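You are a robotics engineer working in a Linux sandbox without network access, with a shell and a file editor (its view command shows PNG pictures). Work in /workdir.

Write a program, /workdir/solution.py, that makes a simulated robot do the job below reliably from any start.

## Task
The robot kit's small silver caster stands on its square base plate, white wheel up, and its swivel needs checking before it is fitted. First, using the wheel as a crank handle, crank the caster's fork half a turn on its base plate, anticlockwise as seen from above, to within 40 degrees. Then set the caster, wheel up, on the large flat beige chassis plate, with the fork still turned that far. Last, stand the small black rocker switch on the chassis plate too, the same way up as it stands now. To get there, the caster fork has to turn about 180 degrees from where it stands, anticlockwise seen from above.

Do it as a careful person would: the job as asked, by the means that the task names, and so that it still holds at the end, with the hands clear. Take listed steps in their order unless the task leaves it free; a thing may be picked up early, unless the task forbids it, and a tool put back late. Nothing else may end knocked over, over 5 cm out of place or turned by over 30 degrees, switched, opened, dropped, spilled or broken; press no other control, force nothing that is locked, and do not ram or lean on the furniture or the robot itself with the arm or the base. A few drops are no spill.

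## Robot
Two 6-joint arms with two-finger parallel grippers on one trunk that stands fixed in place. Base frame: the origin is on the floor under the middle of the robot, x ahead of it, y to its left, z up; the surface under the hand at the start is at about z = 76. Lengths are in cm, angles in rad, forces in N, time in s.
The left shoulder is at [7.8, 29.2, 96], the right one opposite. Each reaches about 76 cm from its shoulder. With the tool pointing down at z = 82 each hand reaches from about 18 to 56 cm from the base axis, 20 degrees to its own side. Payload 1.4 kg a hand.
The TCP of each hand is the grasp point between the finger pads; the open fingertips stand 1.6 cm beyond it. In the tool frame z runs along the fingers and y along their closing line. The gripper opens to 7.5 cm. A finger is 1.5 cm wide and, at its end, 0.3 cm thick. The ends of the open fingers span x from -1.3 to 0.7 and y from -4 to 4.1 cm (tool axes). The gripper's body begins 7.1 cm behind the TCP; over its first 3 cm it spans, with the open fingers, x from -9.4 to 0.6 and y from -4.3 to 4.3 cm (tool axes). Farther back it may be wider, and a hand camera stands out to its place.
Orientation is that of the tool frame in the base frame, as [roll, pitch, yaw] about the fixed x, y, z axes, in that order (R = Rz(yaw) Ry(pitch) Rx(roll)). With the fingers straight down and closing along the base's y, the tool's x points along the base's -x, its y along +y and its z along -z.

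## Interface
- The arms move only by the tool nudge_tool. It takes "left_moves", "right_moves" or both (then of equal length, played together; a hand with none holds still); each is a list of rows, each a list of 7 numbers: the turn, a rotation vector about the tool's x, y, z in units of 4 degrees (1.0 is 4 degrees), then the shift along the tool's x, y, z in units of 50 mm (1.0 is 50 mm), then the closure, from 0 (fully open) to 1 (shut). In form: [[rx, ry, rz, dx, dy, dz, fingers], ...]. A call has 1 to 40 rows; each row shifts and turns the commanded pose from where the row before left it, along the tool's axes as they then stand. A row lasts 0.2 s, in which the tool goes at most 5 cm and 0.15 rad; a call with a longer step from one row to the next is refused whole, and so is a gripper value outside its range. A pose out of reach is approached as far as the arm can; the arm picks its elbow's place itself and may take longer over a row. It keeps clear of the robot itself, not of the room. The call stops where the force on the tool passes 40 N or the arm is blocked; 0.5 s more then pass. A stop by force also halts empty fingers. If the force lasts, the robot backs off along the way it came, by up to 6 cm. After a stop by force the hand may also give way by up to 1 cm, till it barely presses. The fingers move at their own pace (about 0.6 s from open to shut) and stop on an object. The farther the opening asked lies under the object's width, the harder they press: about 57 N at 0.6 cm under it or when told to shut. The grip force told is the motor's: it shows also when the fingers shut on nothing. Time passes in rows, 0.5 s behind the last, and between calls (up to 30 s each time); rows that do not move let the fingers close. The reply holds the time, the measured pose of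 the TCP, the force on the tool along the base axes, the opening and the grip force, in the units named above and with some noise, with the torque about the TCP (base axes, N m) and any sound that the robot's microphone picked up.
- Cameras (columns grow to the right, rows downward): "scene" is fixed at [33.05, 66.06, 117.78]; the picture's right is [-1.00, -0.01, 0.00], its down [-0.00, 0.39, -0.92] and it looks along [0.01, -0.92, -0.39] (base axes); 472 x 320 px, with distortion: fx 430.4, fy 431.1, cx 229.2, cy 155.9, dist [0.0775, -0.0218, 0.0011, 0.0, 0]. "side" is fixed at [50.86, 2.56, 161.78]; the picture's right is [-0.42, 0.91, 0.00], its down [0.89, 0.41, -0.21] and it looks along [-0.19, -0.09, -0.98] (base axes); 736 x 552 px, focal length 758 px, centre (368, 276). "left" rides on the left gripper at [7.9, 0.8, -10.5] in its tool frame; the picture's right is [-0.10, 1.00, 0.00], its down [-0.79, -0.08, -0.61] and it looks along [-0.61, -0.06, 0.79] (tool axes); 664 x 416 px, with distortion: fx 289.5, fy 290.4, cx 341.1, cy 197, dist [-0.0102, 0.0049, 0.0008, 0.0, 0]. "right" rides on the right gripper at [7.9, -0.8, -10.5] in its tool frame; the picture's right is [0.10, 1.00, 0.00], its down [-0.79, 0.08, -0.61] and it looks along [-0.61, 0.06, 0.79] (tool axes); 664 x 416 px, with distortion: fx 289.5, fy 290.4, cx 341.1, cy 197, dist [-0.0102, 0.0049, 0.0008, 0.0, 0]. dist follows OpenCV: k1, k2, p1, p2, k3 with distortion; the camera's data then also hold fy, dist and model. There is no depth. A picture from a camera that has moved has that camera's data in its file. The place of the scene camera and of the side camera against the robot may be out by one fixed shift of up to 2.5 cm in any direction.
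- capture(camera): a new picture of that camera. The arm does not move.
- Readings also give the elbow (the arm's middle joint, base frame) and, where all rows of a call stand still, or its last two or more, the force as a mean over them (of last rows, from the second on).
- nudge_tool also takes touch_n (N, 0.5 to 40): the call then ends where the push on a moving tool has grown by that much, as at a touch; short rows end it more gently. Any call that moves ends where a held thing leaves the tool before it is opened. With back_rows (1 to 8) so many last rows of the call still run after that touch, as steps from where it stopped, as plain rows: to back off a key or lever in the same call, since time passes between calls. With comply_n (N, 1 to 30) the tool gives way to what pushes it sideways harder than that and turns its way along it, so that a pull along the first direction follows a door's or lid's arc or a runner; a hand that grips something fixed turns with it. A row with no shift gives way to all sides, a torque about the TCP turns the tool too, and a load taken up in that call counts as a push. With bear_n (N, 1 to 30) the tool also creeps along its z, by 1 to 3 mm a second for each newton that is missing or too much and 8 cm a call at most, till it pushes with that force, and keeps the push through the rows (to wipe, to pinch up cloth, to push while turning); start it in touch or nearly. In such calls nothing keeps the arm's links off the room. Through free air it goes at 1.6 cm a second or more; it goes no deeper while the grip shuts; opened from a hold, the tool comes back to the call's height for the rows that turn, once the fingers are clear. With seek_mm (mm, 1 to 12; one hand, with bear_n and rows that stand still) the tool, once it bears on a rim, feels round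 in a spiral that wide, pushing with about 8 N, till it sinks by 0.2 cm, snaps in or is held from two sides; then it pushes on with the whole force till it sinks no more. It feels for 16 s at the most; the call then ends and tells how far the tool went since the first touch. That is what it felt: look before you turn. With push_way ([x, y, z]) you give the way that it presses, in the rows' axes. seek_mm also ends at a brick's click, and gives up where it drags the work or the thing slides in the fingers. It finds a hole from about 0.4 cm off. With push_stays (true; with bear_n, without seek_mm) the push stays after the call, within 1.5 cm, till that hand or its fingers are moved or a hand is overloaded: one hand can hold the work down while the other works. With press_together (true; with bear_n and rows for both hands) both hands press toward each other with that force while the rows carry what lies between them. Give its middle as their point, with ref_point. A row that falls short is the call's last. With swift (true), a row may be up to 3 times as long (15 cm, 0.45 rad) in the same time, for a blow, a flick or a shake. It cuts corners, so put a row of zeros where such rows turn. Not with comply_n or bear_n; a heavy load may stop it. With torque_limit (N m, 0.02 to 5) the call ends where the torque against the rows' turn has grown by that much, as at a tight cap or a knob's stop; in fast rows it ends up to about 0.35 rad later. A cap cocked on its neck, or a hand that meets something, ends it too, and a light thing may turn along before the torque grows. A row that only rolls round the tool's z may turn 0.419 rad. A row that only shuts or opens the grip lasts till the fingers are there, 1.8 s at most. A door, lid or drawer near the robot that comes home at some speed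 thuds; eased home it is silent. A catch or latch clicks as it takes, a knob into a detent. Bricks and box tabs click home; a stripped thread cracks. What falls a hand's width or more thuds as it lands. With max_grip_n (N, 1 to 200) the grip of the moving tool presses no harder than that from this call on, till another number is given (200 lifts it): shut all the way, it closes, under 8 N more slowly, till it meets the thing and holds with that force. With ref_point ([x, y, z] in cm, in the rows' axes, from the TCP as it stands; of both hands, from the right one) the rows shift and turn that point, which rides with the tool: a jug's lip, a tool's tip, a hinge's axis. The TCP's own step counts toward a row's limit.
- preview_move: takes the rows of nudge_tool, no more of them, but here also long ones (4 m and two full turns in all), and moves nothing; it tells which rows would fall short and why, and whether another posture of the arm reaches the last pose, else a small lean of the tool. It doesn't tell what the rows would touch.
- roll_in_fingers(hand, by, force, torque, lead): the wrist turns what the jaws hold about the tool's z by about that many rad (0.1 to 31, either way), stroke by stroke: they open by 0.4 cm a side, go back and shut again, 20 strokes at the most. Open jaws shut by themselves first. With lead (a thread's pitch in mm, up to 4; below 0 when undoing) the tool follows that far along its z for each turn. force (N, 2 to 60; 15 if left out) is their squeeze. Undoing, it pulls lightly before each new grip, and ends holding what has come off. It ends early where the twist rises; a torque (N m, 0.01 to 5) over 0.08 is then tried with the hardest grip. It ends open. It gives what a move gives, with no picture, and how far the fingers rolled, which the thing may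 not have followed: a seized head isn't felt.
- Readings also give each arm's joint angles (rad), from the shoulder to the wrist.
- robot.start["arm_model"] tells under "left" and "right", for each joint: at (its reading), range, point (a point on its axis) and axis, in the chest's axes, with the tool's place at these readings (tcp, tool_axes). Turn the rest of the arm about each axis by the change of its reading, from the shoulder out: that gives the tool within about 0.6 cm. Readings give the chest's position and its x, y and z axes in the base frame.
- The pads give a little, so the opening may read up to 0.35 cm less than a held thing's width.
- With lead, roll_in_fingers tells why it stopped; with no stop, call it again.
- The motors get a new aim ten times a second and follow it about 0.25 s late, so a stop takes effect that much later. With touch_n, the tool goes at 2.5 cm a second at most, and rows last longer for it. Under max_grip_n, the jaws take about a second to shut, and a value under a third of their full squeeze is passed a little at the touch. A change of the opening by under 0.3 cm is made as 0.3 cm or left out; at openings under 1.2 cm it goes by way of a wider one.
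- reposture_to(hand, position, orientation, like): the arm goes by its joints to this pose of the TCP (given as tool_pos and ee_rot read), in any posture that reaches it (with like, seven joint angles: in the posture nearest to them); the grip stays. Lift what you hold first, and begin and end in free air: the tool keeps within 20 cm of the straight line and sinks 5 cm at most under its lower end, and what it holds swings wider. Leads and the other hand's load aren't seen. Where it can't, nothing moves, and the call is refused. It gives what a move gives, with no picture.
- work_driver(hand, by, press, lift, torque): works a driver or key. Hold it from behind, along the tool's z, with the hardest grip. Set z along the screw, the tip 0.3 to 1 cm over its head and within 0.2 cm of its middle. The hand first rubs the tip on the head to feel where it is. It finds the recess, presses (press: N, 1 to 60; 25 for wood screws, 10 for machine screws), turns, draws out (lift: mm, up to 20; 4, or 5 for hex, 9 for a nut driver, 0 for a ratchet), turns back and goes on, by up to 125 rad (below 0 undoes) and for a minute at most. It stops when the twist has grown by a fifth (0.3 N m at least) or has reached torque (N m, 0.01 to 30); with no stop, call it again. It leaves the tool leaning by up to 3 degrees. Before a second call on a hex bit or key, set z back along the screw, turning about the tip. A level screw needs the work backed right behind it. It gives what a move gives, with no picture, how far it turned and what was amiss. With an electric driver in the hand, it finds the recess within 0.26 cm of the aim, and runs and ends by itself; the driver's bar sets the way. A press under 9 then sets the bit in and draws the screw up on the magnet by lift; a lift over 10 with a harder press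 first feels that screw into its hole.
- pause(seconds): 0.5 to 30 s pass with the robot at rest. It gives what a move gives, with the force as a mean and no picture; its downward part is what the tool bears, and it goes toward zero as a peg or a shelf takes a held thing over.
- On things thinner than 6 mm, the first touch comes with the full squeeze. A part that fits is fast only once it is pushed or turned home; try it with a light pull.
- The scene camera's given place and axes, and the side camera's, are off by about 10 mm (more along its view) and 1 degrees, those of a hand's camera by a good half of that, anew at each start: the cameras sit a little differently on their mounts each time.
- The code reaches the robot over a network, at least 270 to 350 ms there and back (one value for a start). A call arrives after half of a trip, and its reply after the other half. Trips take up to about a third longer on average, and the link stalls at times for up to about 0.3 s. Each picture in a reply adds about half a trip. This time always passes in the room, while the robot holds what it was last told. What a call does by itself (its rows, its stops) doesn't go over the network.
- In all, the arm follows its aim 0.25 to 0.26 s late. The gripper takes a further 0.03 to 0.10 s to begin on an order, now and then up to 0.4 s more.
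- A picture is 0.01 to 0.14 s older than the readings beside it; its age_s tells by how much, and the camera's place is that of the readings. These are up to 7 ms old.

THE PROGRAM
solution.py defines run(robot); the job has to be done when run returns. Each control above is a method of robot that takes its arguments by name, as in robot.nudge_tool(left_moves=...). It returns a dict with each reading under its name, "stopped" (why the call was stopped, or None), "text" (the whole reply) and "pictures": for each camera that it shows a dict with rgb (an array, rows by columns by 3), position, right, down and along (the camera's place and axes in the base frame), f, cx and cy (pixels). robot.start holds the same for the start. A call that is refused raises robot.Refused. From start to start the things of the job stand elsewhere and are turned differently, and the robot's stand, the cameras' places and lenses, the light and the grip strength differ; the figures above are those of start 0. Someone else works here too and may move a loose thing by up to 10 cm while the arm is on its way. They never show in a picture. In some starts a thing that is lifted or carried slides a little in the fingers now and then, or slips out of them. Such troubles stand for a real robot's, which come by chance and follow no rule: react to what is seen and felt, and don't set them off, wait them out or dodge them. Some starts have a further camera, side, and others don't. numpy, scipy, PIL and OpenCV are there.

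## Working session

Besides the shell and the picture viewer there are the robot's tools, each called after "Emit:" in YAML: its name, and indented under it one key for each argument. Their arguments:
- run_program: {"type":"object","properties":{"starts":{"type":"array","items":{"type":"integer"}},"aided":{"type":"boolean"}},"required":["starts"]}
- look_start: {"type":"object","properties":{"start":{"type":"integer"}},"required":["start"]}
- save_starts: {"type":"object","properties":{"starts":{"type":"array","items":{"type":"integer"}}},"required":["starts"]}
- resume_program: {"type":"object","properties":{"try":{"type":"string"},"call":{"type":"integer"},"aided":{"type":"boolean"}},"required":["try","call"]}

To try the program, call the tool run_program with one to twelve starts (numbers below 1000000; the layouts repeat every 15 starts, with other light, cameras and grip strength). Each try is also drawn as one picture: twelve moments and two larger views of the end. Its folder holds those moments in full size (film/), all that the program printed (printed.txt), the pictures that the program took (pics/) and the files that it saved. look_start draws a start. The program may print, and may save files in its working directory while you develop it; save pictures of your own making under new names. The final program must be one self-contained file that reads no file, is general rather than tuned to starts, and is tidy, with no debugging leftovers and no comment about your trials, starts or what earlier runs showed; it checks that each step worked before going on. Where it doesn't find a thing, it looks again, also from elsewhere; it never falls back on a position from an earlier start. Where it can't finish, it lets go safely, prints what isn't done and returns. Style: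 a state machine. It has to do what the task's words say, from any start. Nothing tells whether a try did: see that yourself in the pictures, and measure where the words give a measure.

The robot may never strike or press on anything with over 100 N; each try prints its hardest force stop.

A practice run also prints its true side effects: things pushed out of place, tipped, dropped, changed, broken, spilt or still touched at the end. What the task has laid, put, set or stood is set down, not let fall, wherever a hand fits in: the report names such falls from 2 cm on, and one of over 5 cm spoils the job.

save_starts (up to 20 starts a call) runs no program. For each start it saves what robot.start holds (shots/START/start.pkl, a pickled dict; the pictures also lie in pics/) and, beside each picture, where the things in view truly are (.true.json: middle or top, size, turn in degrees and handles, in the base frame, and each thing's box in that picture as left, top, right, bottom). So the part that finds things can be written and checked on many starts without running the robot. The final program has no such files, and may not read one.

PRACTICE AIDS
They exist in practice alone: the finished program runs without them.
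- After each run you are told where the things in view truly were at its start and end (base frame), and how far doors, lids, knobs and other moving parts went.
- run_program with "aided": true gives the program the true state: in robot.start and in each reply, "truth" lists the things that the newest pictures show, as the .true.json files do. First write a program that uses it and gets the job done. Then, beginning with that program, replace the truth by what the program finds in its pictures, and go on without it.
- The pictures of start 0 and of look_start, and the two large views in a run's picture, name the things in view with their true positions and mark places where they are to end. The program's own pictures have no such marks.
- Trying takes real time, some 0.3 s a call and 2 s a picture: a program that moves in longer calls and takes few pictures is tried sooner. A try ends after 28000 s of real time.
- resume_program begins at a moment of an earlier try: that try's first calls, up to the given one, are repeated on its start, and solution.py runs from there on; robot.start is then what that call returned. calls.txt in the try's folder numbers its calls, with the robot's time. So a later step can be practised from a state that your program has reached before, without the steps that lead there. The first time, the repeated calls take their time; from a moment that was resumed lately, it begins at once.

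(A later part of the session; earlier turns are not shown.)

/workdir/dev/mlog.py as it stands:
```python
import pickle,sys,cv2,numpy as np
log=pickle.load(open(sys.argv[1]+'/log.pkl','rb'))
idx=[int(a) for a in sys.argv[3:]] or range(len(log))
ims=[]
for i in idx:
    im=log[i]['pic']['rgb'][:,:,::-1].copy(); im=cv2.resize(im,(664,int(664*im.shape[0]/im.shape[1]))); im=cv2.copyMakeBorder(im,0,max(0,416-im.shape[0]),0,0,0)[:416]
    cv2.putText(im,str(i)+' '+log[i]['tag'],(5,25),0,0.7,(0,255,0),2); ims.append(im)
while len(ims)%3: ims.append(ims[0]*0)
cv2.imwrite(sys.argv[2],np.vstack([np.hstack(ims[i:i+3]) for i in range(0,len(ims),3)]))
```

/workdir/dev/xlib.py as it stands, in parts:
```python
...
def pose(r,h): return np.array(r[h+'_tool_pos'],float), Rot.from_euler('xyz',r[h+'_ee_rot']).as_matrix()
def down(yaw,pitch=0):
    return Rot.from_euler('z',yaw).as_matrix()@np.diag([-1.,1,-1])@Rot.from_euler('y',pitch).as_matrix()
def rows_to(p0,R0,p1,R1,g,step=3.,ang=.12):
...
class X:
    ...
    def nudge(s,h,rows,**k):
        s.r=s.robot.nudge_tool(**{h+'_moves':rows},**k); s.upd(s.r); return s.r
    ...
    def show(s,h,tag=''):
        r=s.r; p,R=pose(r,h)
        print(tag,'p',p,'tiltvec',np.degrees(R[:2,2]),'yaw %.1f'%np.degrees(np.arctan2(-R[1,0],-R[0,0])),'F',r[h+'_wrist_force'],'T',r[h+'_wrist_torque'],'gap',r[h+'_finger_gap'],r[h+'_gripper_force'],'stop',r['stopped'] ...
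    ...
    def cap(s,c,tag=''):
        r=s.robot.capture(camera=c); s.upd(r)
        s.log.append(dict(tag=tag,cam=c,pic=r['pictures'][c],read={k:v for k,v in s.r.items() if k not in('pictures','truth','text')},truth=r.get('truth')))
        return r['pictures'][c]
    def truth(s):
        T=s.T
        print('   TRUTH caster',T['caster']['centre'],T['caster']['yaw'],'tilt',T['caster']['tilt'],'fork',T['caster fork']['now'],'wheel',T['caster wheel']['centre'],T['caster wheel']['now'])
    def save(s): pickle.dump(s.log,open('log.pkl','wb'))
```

View /workdir/v/a.png

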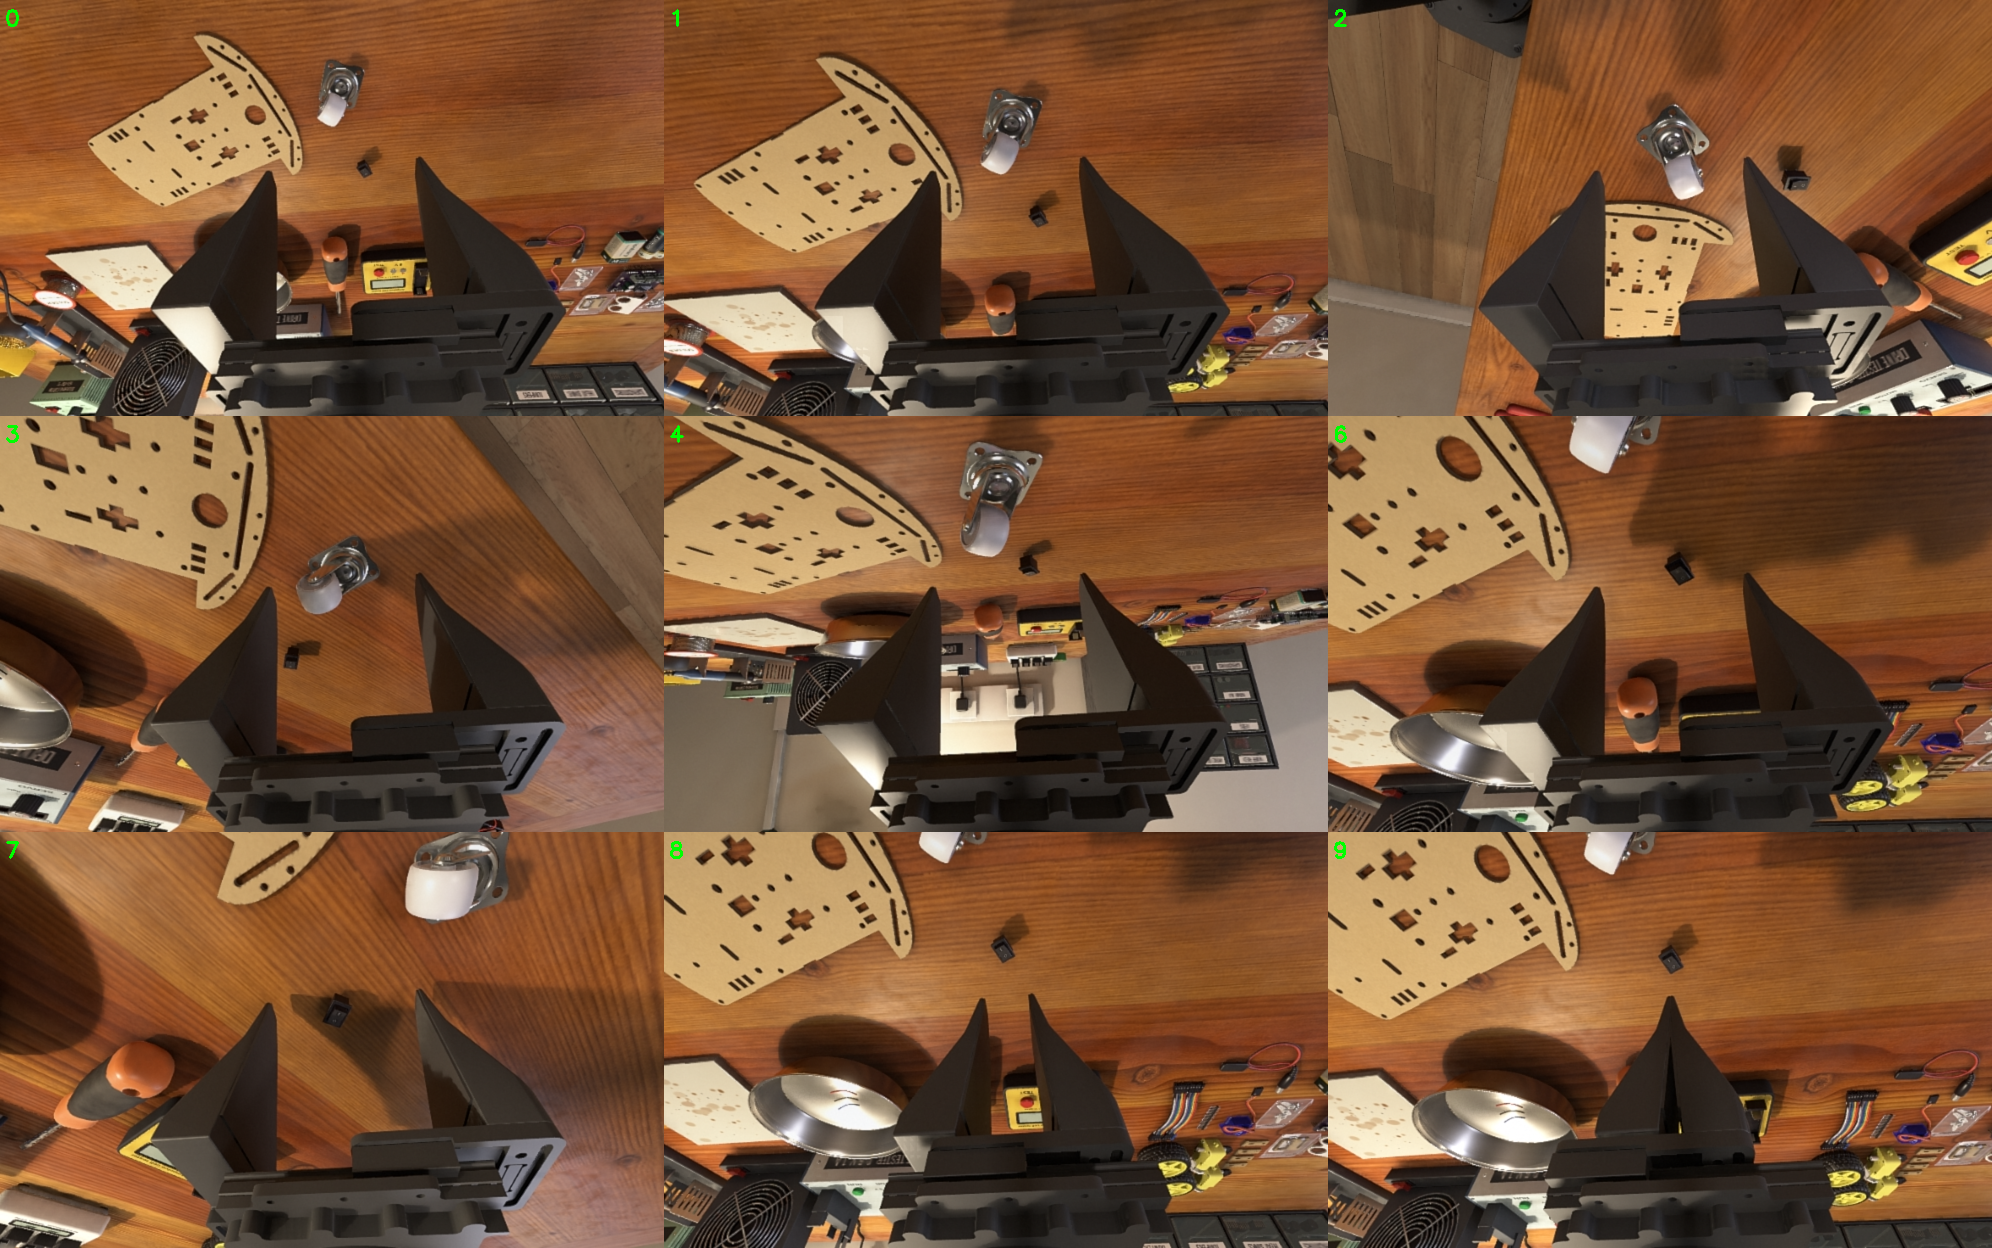

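View /workdir/v/b.png

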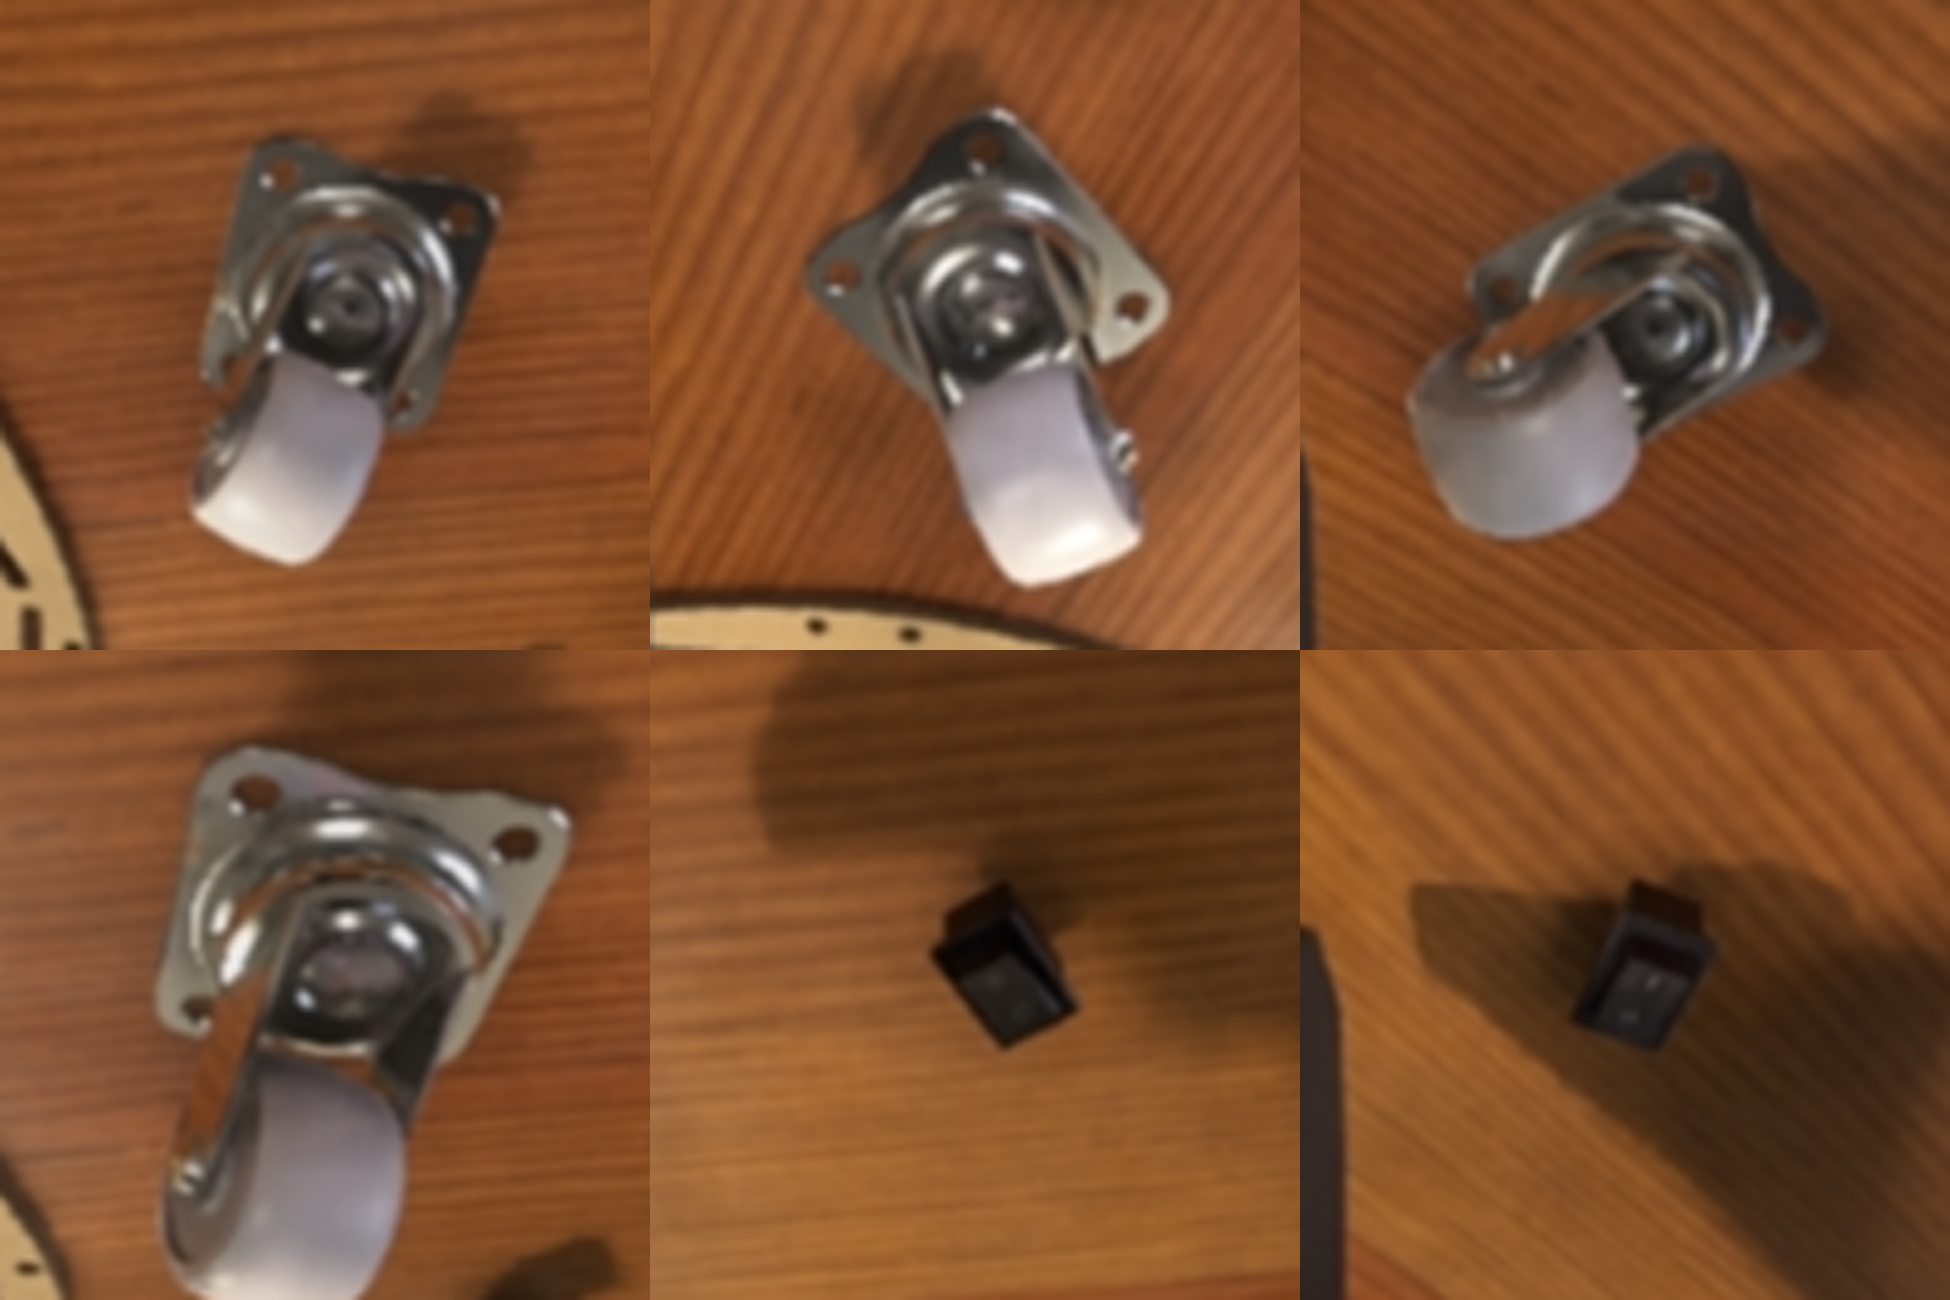

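```bash
cd /workdir; cat >> dev/xlib.py <<'E'
class Y(X):
    """tracks the commanded pose"""
    def __init__(s,robot):
        X.__init__(s,robot); s.cmd={h:pose(s.r,h) for h in('left','right')}
    def go(s,h,p1,R1,g=0,step=3.,**k):
        p,R=s.cmd[h]; p1=np.array(p1,float)
        s.nudge(h,rows_to(p,R,p1,R1,g,step),**k); s.cmd[h]=(p1,R1)
        s.show(h,'go %s ->'%np.round(p1,2))
    def turn(s,h,piv,ang,g,dz=0,**k):
        p,R=s.cmd[h]; n=int(np.ceil(abs(ang)/.1)); rows=[]
        for i in range(n):
            Z=Rot.from_euler('z',ang/n).as_matrix(); p1=piv+Z@(p-piv); R1=Z@R
            rows+=rows_to(p,R,p1,R1,g); p,R=p1,R1
        s.nudge(h,rows,**k); s.cmd[h]=(p,R); s.show(h,'turn')
E
cat > dev/e2.py <<'E'
def run(robot):
    x=Y(robot); T=x.T
    c=np.array(T['caster']['centre']); w=np.array(T['caster wheel']['centre'])
    a=T['caster wheel']['axis']; yaw=np.arctan2(a[0],-a[1])
    h='left'
    x.nudge('right',[[0,0,0,0,-.8,-.2,0]]*5)
    x.go(h,[w[0],w[1],83],down(yaw),0.3); x.cap(h); x.truth()
    x.go(h,[w[0],w[1],79.0],down(yaw),0.3,step=1); x.cap(h); x.truth()
    x.nudge(h,[[0,0,0,0,0,0,1]],max_grip_n=20); x.show(h,'grip'); x.cap(h); x.cap('scene'); x.truth()
    for i in range(3):
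        x.turn(h,c,.5,1); x.cap(h); x.truth()
    p,R=x.cmd[h]
    x.go(h,p+[0,0,3],R,1); x.cap(h); x.cap('scene');x.truth()
    x.turn(h,c,-1.5,1); x.cap(h); x.truth()
    p,R=x.cmd[h]
    x.go(h,p+[0,0,-4.5],R,1,step=.4,touch_n=4); print(x.r['text']); x.cap(h); x.truth()
    x.nudge(h,[[0,0,0,0,0,0,1]]*3); x.show(h,'wait'); x.truth()
    x.nudge(h,[[0,0,0,0,0,0,.3]]); x.show(h,'open'); x.cap(h); x.truth()
    x.nudge(h,[[0,0,0,0,0,-.4,.3]]*2); x.show(h,'up'); x.cap(h); x.truth()
    x.save()
E
cat dev/xlib.py dev/e2.py > solution.py
```

```text
(no output)
```

Emit:
run_program:
  starts: [0]
  aided: true

```text
start 0: the program ran to its end; ended at 35 s after 26 calls; force stops 0; side effects: caster was let fall 2 cm into its place; picture: runs/004_start0/film.png
truly, at the start (base frame, cm): caster fork middle [41.4, 8.0, 76.7], turned to -0.0 degrees (shut 0.0, open 360.0); caster middle [41.3, 8.1, 76.1], turned -110.0 degrees; chassis plate middle [45.4, -6.9, 76.1], turned -71.0 degrees; rocker switch middle [49.5, 9.6, 76.7], turned 26.0 degrees; caster wheel middle [42.5, 7.2, 78.0], turned to 0.0 degrees (shut 0.0, open 360.0); rocker middle [49.5, 9.6, 77.5], turned to 11.0 degrees (shut 11.0, open -11.0); wire offcut middle [63.8, -8.2, 77.5], turned -104.0 degrees; wire offcut middle [65.0, -8.5, 77.5], turned -92.0 degrees; steel parts dish middle [65.0, -8.5, 78.1], turned -90.0 degrees; wire offcut middle [66.2, -8.8, 77.5], turned -80.0 degrees; test key middle [65.6, 10.6, 78.3], slid to -0.0 (shut 0.0, open 0.3); cross screwdriver middle [70.0, 4.5, 77.5], turned -4.0 degrees; sprung contact middle [65.0, 16.2, 78.9], slid to 0.0 (shut 0.0, open 0.3); soldering tile middle [66.5, -26.5, 76.3], turned -88.0 degrees; cell tester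 middle [67.5, 13.2, 77.6], turned -90.0 degrees
truly, at the end (base frame, cm): caster fork middle [41.3, 8.1, 76.7], turned to 78.2 degrees (shut 0.0, open 360.0); caster middle [41.2, 8.2, 76.1], turned 171.0 degrees; chassis plate middle [45.4, -6.9, 76.1], turned -71.0 degrees; rocker switch middle [49.5, 9.6, 76.7], turned 26.0 degrees; caster wheel middle [42.4, 7.3, 78.0], turned to -0.1 degrees (shut 0.0, open 360.0); rocker middle [49.5, 9.6, 77.5], turned to 11.0 degrees (shut 11.0, open -11.0); test key middle [65.6, 10.6, 78.3], slid to -0.0 (shut 0.0, open 0.3); sprung contact middle [65.0, 16.2, 78.9], slid to 0.0 (shut 0.0, open 0.3); cell tester middle [67.5, 13.2, 77.6], turned -90.0 degrees; wire offcut middle [63.8, -8.2, 77.5], turned -104.0 degrees; cross screwdriver middle [70.0, 4.5, 77.5], turned -4.0 degrees; wire offcut middle [65.0, -8.5, 77.5], turned -92.0 degrees; steel parts dish middle [65.0, -8.5, 78.1], turned -90.0 degrees; wire offcut middle [66.2, -8.8, 77.5], turned -80.0 degrees; pliers middle [46.8, -51.8, 76.8], turned -20.0 degrees; ribbon span middle [74.2, 27.9, 76.4], turned to 0.7 degrees (shut 0.0, open 75.0)
truly, parts that move: caster fork turns from 0 (shut) to 360 (open) degrees: -0 at the start, -1.8 to 79 on the way, 78.2 at the end; caster wheel turns from 0 (shut) to 360 (open) degrees: 0 at the start, -0.1 to 0 on the way, -0.1 at the end; rocker turns from 11 (shut) to -11 (open) degrees: 11 at the start, 11 to 11 on the way, 11 at the end; test key slides from 0 (shut) to 3 (open) mm: -0 at the start, -0 to -0 on the way, -0 at the end; sprung contact slides from 0 (shut) to 3 (open) mm: 0 at the start, 0 to 0 on the way, 0 at the end; ribbon end turns from 0 (shut) to 75 (open) degrees: -0 at the start, -0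 to -0 on the way, -0 at the end; ribbon end turns from 0 (shut) to 75 (open) degrees: -0 at the start, -0 to -0 on the way, -0 at the end; ribbon end turns from 0 (shut) to 75 (open) degrees: -0 at the start, -0 to -0 on the way, -0 at the end
.9, 78.1] 0.0
go [42.28  9.23 82.  ] -> p [41.58  9.46 80.99] tiltvec [-1.14  0.32] yaw 48.7 F [0.4, 0.4, -3.5] T [-0.01, -0.03, -0.03] gap 1.82 16.4 stop None t 21.5 q6 1.271
   TRUTH caster [40.4, 8.0, 77.9] -103.0 tilt 2 fork 79.0 wheel [41.4, 9.2, 79.8] 0.0
turn p [42.56  7.27 82.23] tiltvec [ 0.31 -0.26] yaw -36.4 F [4.1, -2.5, -0.2] T [0.06, 0.03, 0.07] gap 1.82 17.4 stop None t 26.6 q6 -0.072
   TRUTH caster [41.3, 8.1, 79.0] 172.0 tilt 1 fork 79.0 wheel [42.5, 7.2, 80.9] 0.0
go [42.5  7.2 77.5] -> p [42.64  7.29 82.18] tiltvec [ 0.53 -0.35] yaw -36.4 F [2.1, -0.6, 0.1] T [0.01, 0.04, -0.04] gap 1.82 16.2 stop stopped in row 2 (left hand): the force on the tool changed by as much as was asked; the commanded pose now lies on the row's line, as far along as the tool got t 28.6 q6 -0.072
time: 28.6
left_tool_pos: [42.64, 7.29, 82.18]
left_ee_rot: [3.141, 0.011, 2.507]
left_wrist_force: [2.1, -0.6, 0.1]
left_wrist_torque: [0.01, 0.04, -0.04]
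left_finger_gap: 1.82
left_gripper_force: 16.2
left_joint angles: [0.562, 0.906, 0.0, 1.148, 1.079, 1.571, -0.072]
left_elbow: [25.3, 17.9, 112.31]
right_tool_pos: [32.68, -27.43, 97.84]
right_ee_rot: [-3.126, -0.002, -3.141]
right_wrist_force: [0.6, -0.1, -0.9]
right_wrist_torque: [-0.02, -0.04, 0.0]
right_finger_gap: 7.5
right_gripper_force: 0.1
right_joint angles: [0.091, 0.154, 0.0, 1.667, 1.325, 1.587, 0.091]
right_elbow: [12.0, -29.49, 122.11]
left joints allow a turn about the tool's z of: [1.92, -2.094]
chest position: [0.01, -0.0, 95.99]
chest axes: [[1.0, 0.0, 0.0], [0.0, 1.0, 0.0], [0.0, 0.0, 1.0]]
stopped in row 2 (left hand): the force on the tool changed by as much as was asked; the commanded pose now lies on the row's line, as far along as the tool got
   TRUTH caster [41.3, 8.1, 78.9] 172.0 tilt 1 fork 79.0 wheel [42.5, 7.2, 80.9] 0.0
wait p [42.54  7.3  82.2 ] tiltvec [ 0.18 -0.24] yaw -36.6 F [-1.2, 0.7, -0.5] T [-0.01, 0.0, 0.01] gap 1.82 16.7 stop None t 30.8 q6 -0.077
   TRUTH caster [41.2, 8.2, 79.0] 172.0 tilt 1 fork 79.0 wheel [42.4, 7.3, 80.9] 0.0
open p [42.54  7.29 82.2 ] tiltvec [ 0.27 -0.31] yaw -36.6 F [0.3, -0.5, -0.1] T [0.0, -0.04, 0.0] gap 5.22 0.1 stop None t 32.1 q6 -0.075
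   TRUTH caster [41.2, 8.2, 76.1] 171.0 tilt 0 fork 78.2 wheel [42.4, 7.3, 78.0] -0.1
up p [42.31  7.49 85.49] tiltvec [-0.61  0.34] yaw -36.6 F [2.1, -0.5, -2.7] T [-0.06, -0.07, -0.02] gap 5.22 0.1 stop None t 34.1 q6 -0.077
   TRUTH caster [41.2, 8.2, 76.1] 171.0 tilt 0 fork 78.2 wheel [42.4, 7.3, 78.0] -0.1
```

```bash
cd /workdir; head -20 runs/004_start0/printed.txt; python3 dev/mlog.py runs/004_start0 v/a.png 0 1 2 3 4 6 7 8 9
```

```text
go [42.5  7.2 83. ] -> p [42.51  7.44 83.4 ] tiltvec [ 0.24 -0.06] yaw -36.3 F [-9.7, 6.3, 0.0] T [-0.04, -0.01, 0.06] gap 5.3 0.1 stop None t 4.5 q6 -0.072
   TRUTH caster [41.3, 8.1, 76.1] -110.0 tilt 0 fork -0.0 wheel [42.5, 7.2, 78.0] 0.0
go [42.5  7.2 79. ] -> p [42.81  7.16 79.66] tiltvec [ 0.7 -0.4] yaw -36.4 F [0.9, 0.5, 1.4] T [0.09, 0.05, 0.06] gap 5.3 0.1 stop None t 6.7 q6 -0.072
   TRUTH caster [41.3, 8.1, 76.1] -110.0 tilt 0 fork -0.0 wheel [42.5, 7.2, 78.0] 0.0
grip p [42.57  7.2  79.36] tiltvec [ 0.31 -0.26] yaw -36.8 F [-6.6, 6.1, 0.2] T [-0.08, -0.04, -0.06] gap 1.85 16.2 stop None t 10.9 q6 -0.077
   TRUTH caster [41.2, 8.1, 76.1] -109.0 tilt 0 fork -1.8 wheel [42.4, 7.2, 78.1] 0.0
turn p [42.83  7.8  79.35] tiltvec [ 0.17 -0.05] yaw -8.6 F [5.2, -2.9, 1.9] T [0.06, 0.01, -0.08] gap 1.82 16.9 stop None t 14.7 q6 0.358
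   TRUTH caster [41.1, 7.8, 76.1] -101.0 tilt 0 fork 19.4 wheel [42.5, 7.6, 78.0] 0.0
turn p [42.68  8.55 79.32] tiltvec [-0.18  0.15] yaw 20.0 F [0.0, 0.4, 1.5] T [0.07, 0.01, -0.05] gap 1.82 16.7 stop None t 17.3 q6 0.805
   TRUTH caster [41.0, 7.8, 76.2] -102.0 tilt 1 fork 48.3 wheel [42.5, 8.3, 78.1] 0.0
turn p [42.15  9.25 79.26] tiltvec [-0.31 -0.04] yaw 48.7 F [5.2, -1.9, 1.5] T [0.08, 0.09, -0.05] gap 1.82 16.7 stop None t 19.8 q6 1.269
   TRUTH caster [41.0, 7.7, 76.2] -104.0 tilt 2 fork 79.0 wheel [41.9, 8.9, 78.1] 0.0
go [42.28  9.23 82.  ] -> p [41.58  9.46 80.99] tiltvec [-1.14  0.32] yaw 48.7 F [0.4, 0.4, -3.5] T [-0.01, -0.03, -0.03] gap 1.82 16.4 stop None t 21.5 q6 1.271
   TRUTH caster [40.4, 8.0, 77.9] -103.0 tilt 2 fork 79.0 wheel [41.4, 9.2, 79.8] 0.0
turn p [42.56  7.27 82.23] tiltvec [ 0.31 -0.26] yaw -36.4 F [4.1, -2.5, -0.2] T [0.06, 0.03, 0.07] gap 1.82 17.4 stop None t 26.6 q6 -0.072
   TRUTH caster [41.3, 8.1, 79.0] 172.0 tilt 1 fork 79.0 wheel [42.5, 7.2, 80.9] 0.0
go [42.5  7.2 77.5] -> p [42.64  7.29 82.18] tiltvec [ 0.53 -0.35] yaw -36.4 F [2.1, -0.6, 0.1] T [0.01, 0.04, -0.04] gap 1.82 16.2 stop stopped in row 2 (left hand): the force on the tool changed by as much as was asked; the commanded pose now lies on the row's line, as far along as the tool got t 28.6 q6 -0.072
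time: 28.6
left_tool_pos: [42.64, 7.29, 82.18]
left_ee_rot: [3.141, 0.011, 2.507]
```

View /workdir/v/a.png

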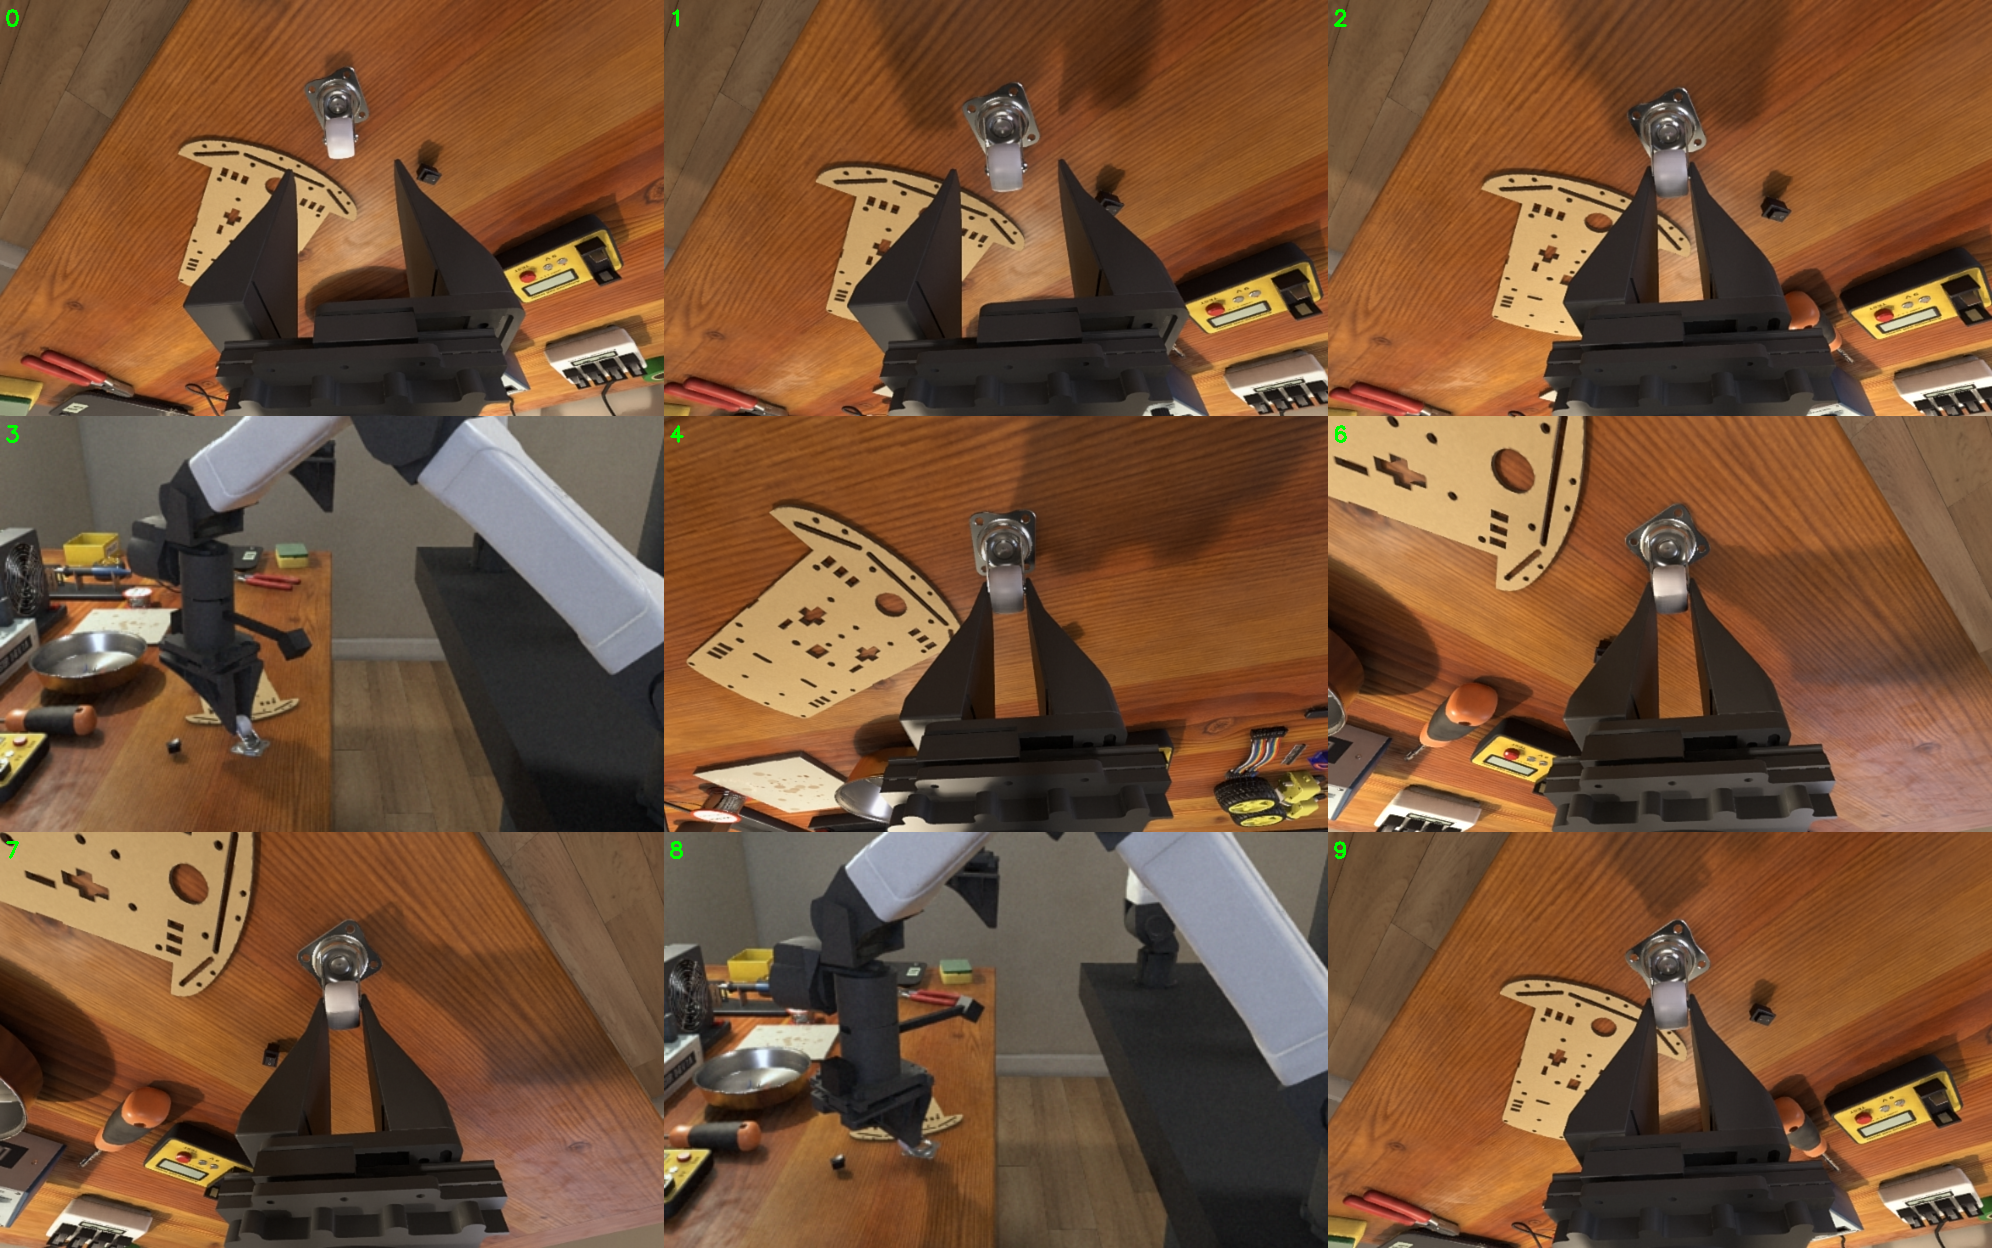

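```bash
cd /workdir; cat > dev/e3.py <<'E'
def run(robot):
    x=Y(robot); T=x.T
    h='left'
    x.nudge('right',[[0,0,0,0,-.8,-.2,0]]*5)
    def sh(tag):
        r=x.r; print(tag,'cmdz %.2f'%x.cmd[h][0][2],r[h+'_tool_pos'],r[h+'_wrist_force'],(r['stopped'] or '')[:40],r['time'])
    for xy in [(40,22),(54,20)]:
        x.go(h,[*xy,84],down(0),.8)
        x.go(h,[*xy,80.0],down(0),.8,step=1)
        for i in range(11):
            p,R=x.cmd[h]; x.nudge(h,rows_to(p,R,p-[0,0,.4],R,.8)+[[0,0,0,0,0,0,.8]]*2); x.cmd[h]=(p-[0,0,.4],R); sh('step')
        x.go(h,[*xy,82],down(0),.8,step=1)
        x.go(h,[*xy,80],down(0),.8,step=1)
        for i in range(3):
            x.nudge(h,[[0,0,0,0,0,0,.8]]*8,bear_n=4); sh('bear')
        print(x.r['text'][-400:])
        x.nudge(h,[[0,0,0,0,0,0,.8]]*3); sh('still')
        x.nudge(h,[[0,0,0,0,0,-.2,.8]]*4); sh('up4')
        x.nudge(h,[[0,0,0,0,0,.2,.8]]*1); sh('down1')
        for i in range(3):
            x.nudge(h,[[0,0,0,0,0,.05,.8]]*12,touch_n=6); sh('touch')
        x.nudge(h,[[0,0,0,0,0,0,.8]]*3); sh('still')
        x.nudge(h,[[0,0,0,0,0,-.2,.8]]*6); sh('up6')
        x.cmd[h]=pose(x.r,h)
E
cat dev/xlib.py dev/e3.py > solution.py; python3 - <<'E'
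import pickle
log=pickle.load(open('/workdir/runs/004_start0/log.pkl','rb'))
print(log[0]['truth'][:3]); print({k:v for k,v in log[0]['pic'].items() if k!='rgb'}); print(log[0]['read'])
E
```

```text
[{'name': 'caster fork', 'centre': [41.4, 8.0, 76.7], 'moves': 'turns', 'axis': [0.0, 0.0, 1.0], 'pivot': [41.3, 8.1, 76.3], 'now': -0.0, 'shut_open': [0.0, 360.0]}, {'name': 'caster', 'centre': [41.3, 8.1, 76.1], 'size': [3.4, 3.7, 0.3], 'yaw': -110.0, 'tilt': 0, 'foot_top_z': [76.0, 76.3]}, {'name': 'chassis plate', 'centre': [45.4, -6.9, 76.1], 'size': [20.5, 14.6, 0.3], 'yaw': -71.0, 'tilt': 0, 'foot_top_z': [76.0, 76.3]}]
{'position': array([36.71, 12.72, 93.92]), 'right': array([0.6673, 0.7448, 0.0011]), 'down': array([ 0.5868, -0.5267,  0.615 ]), 'along': array([ 0.4586, -0.4097, -0.7885]), 'f': 289.5, 'cx': 341.1, 'cy': 197.0, 'fy': 290.4, 'dist': array([-0.0102,  0.0049,  0.0008,  0.    ,  0.    ]), 'model': 'radial', 'age_s': 0.082}
{'stopped': None, 'time': 4.5, 'left_tool_pos': [42.51, 7.44, 83.4], 'left_ee_rot': [3.14, 0.004, 2.508], 'left_wrist_force': [-9.7, 6.3, 0.0], 'left_wrist_torque': [-0.04, -0.01, 0.06], 'left_finger_gap': 5.3, 'left_gripper_force': 0.1, 'left_joint angles': [0.562, 0.89, 0.0, 1.127, 1.121, 1.571, -0.072], 'left_elbow': [25.1, 17.99, 112.6], 'right_tool_pos': [32.64, -27.44, 97.79], 'right_ee_rot': [-3.126, -0.003, -3.141], 'right_wrist_force': [0.6, 0.6, -0.9], 'right_wrist_torque': [-0.04, -0.02, -0.05], 'right_finger_gap': 7.5, 'right_gripper_force': 0.1, 'right_joint angles': [0.091, 0.154, 0.0, 1.669, 1.325, 1.585, 0.091], 'right_elbow': [12.0, -29.49, 122.11], "left joints allow a turn about the tool's z of": [1.92, -2.094], 'chest position': [0.01, -0.0, 95.99], 'chest axes': [[1.0, 0.0, 0.0], [0.0, 1.0, 0.0], [0.0, 0.0, 1.0]]}
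```

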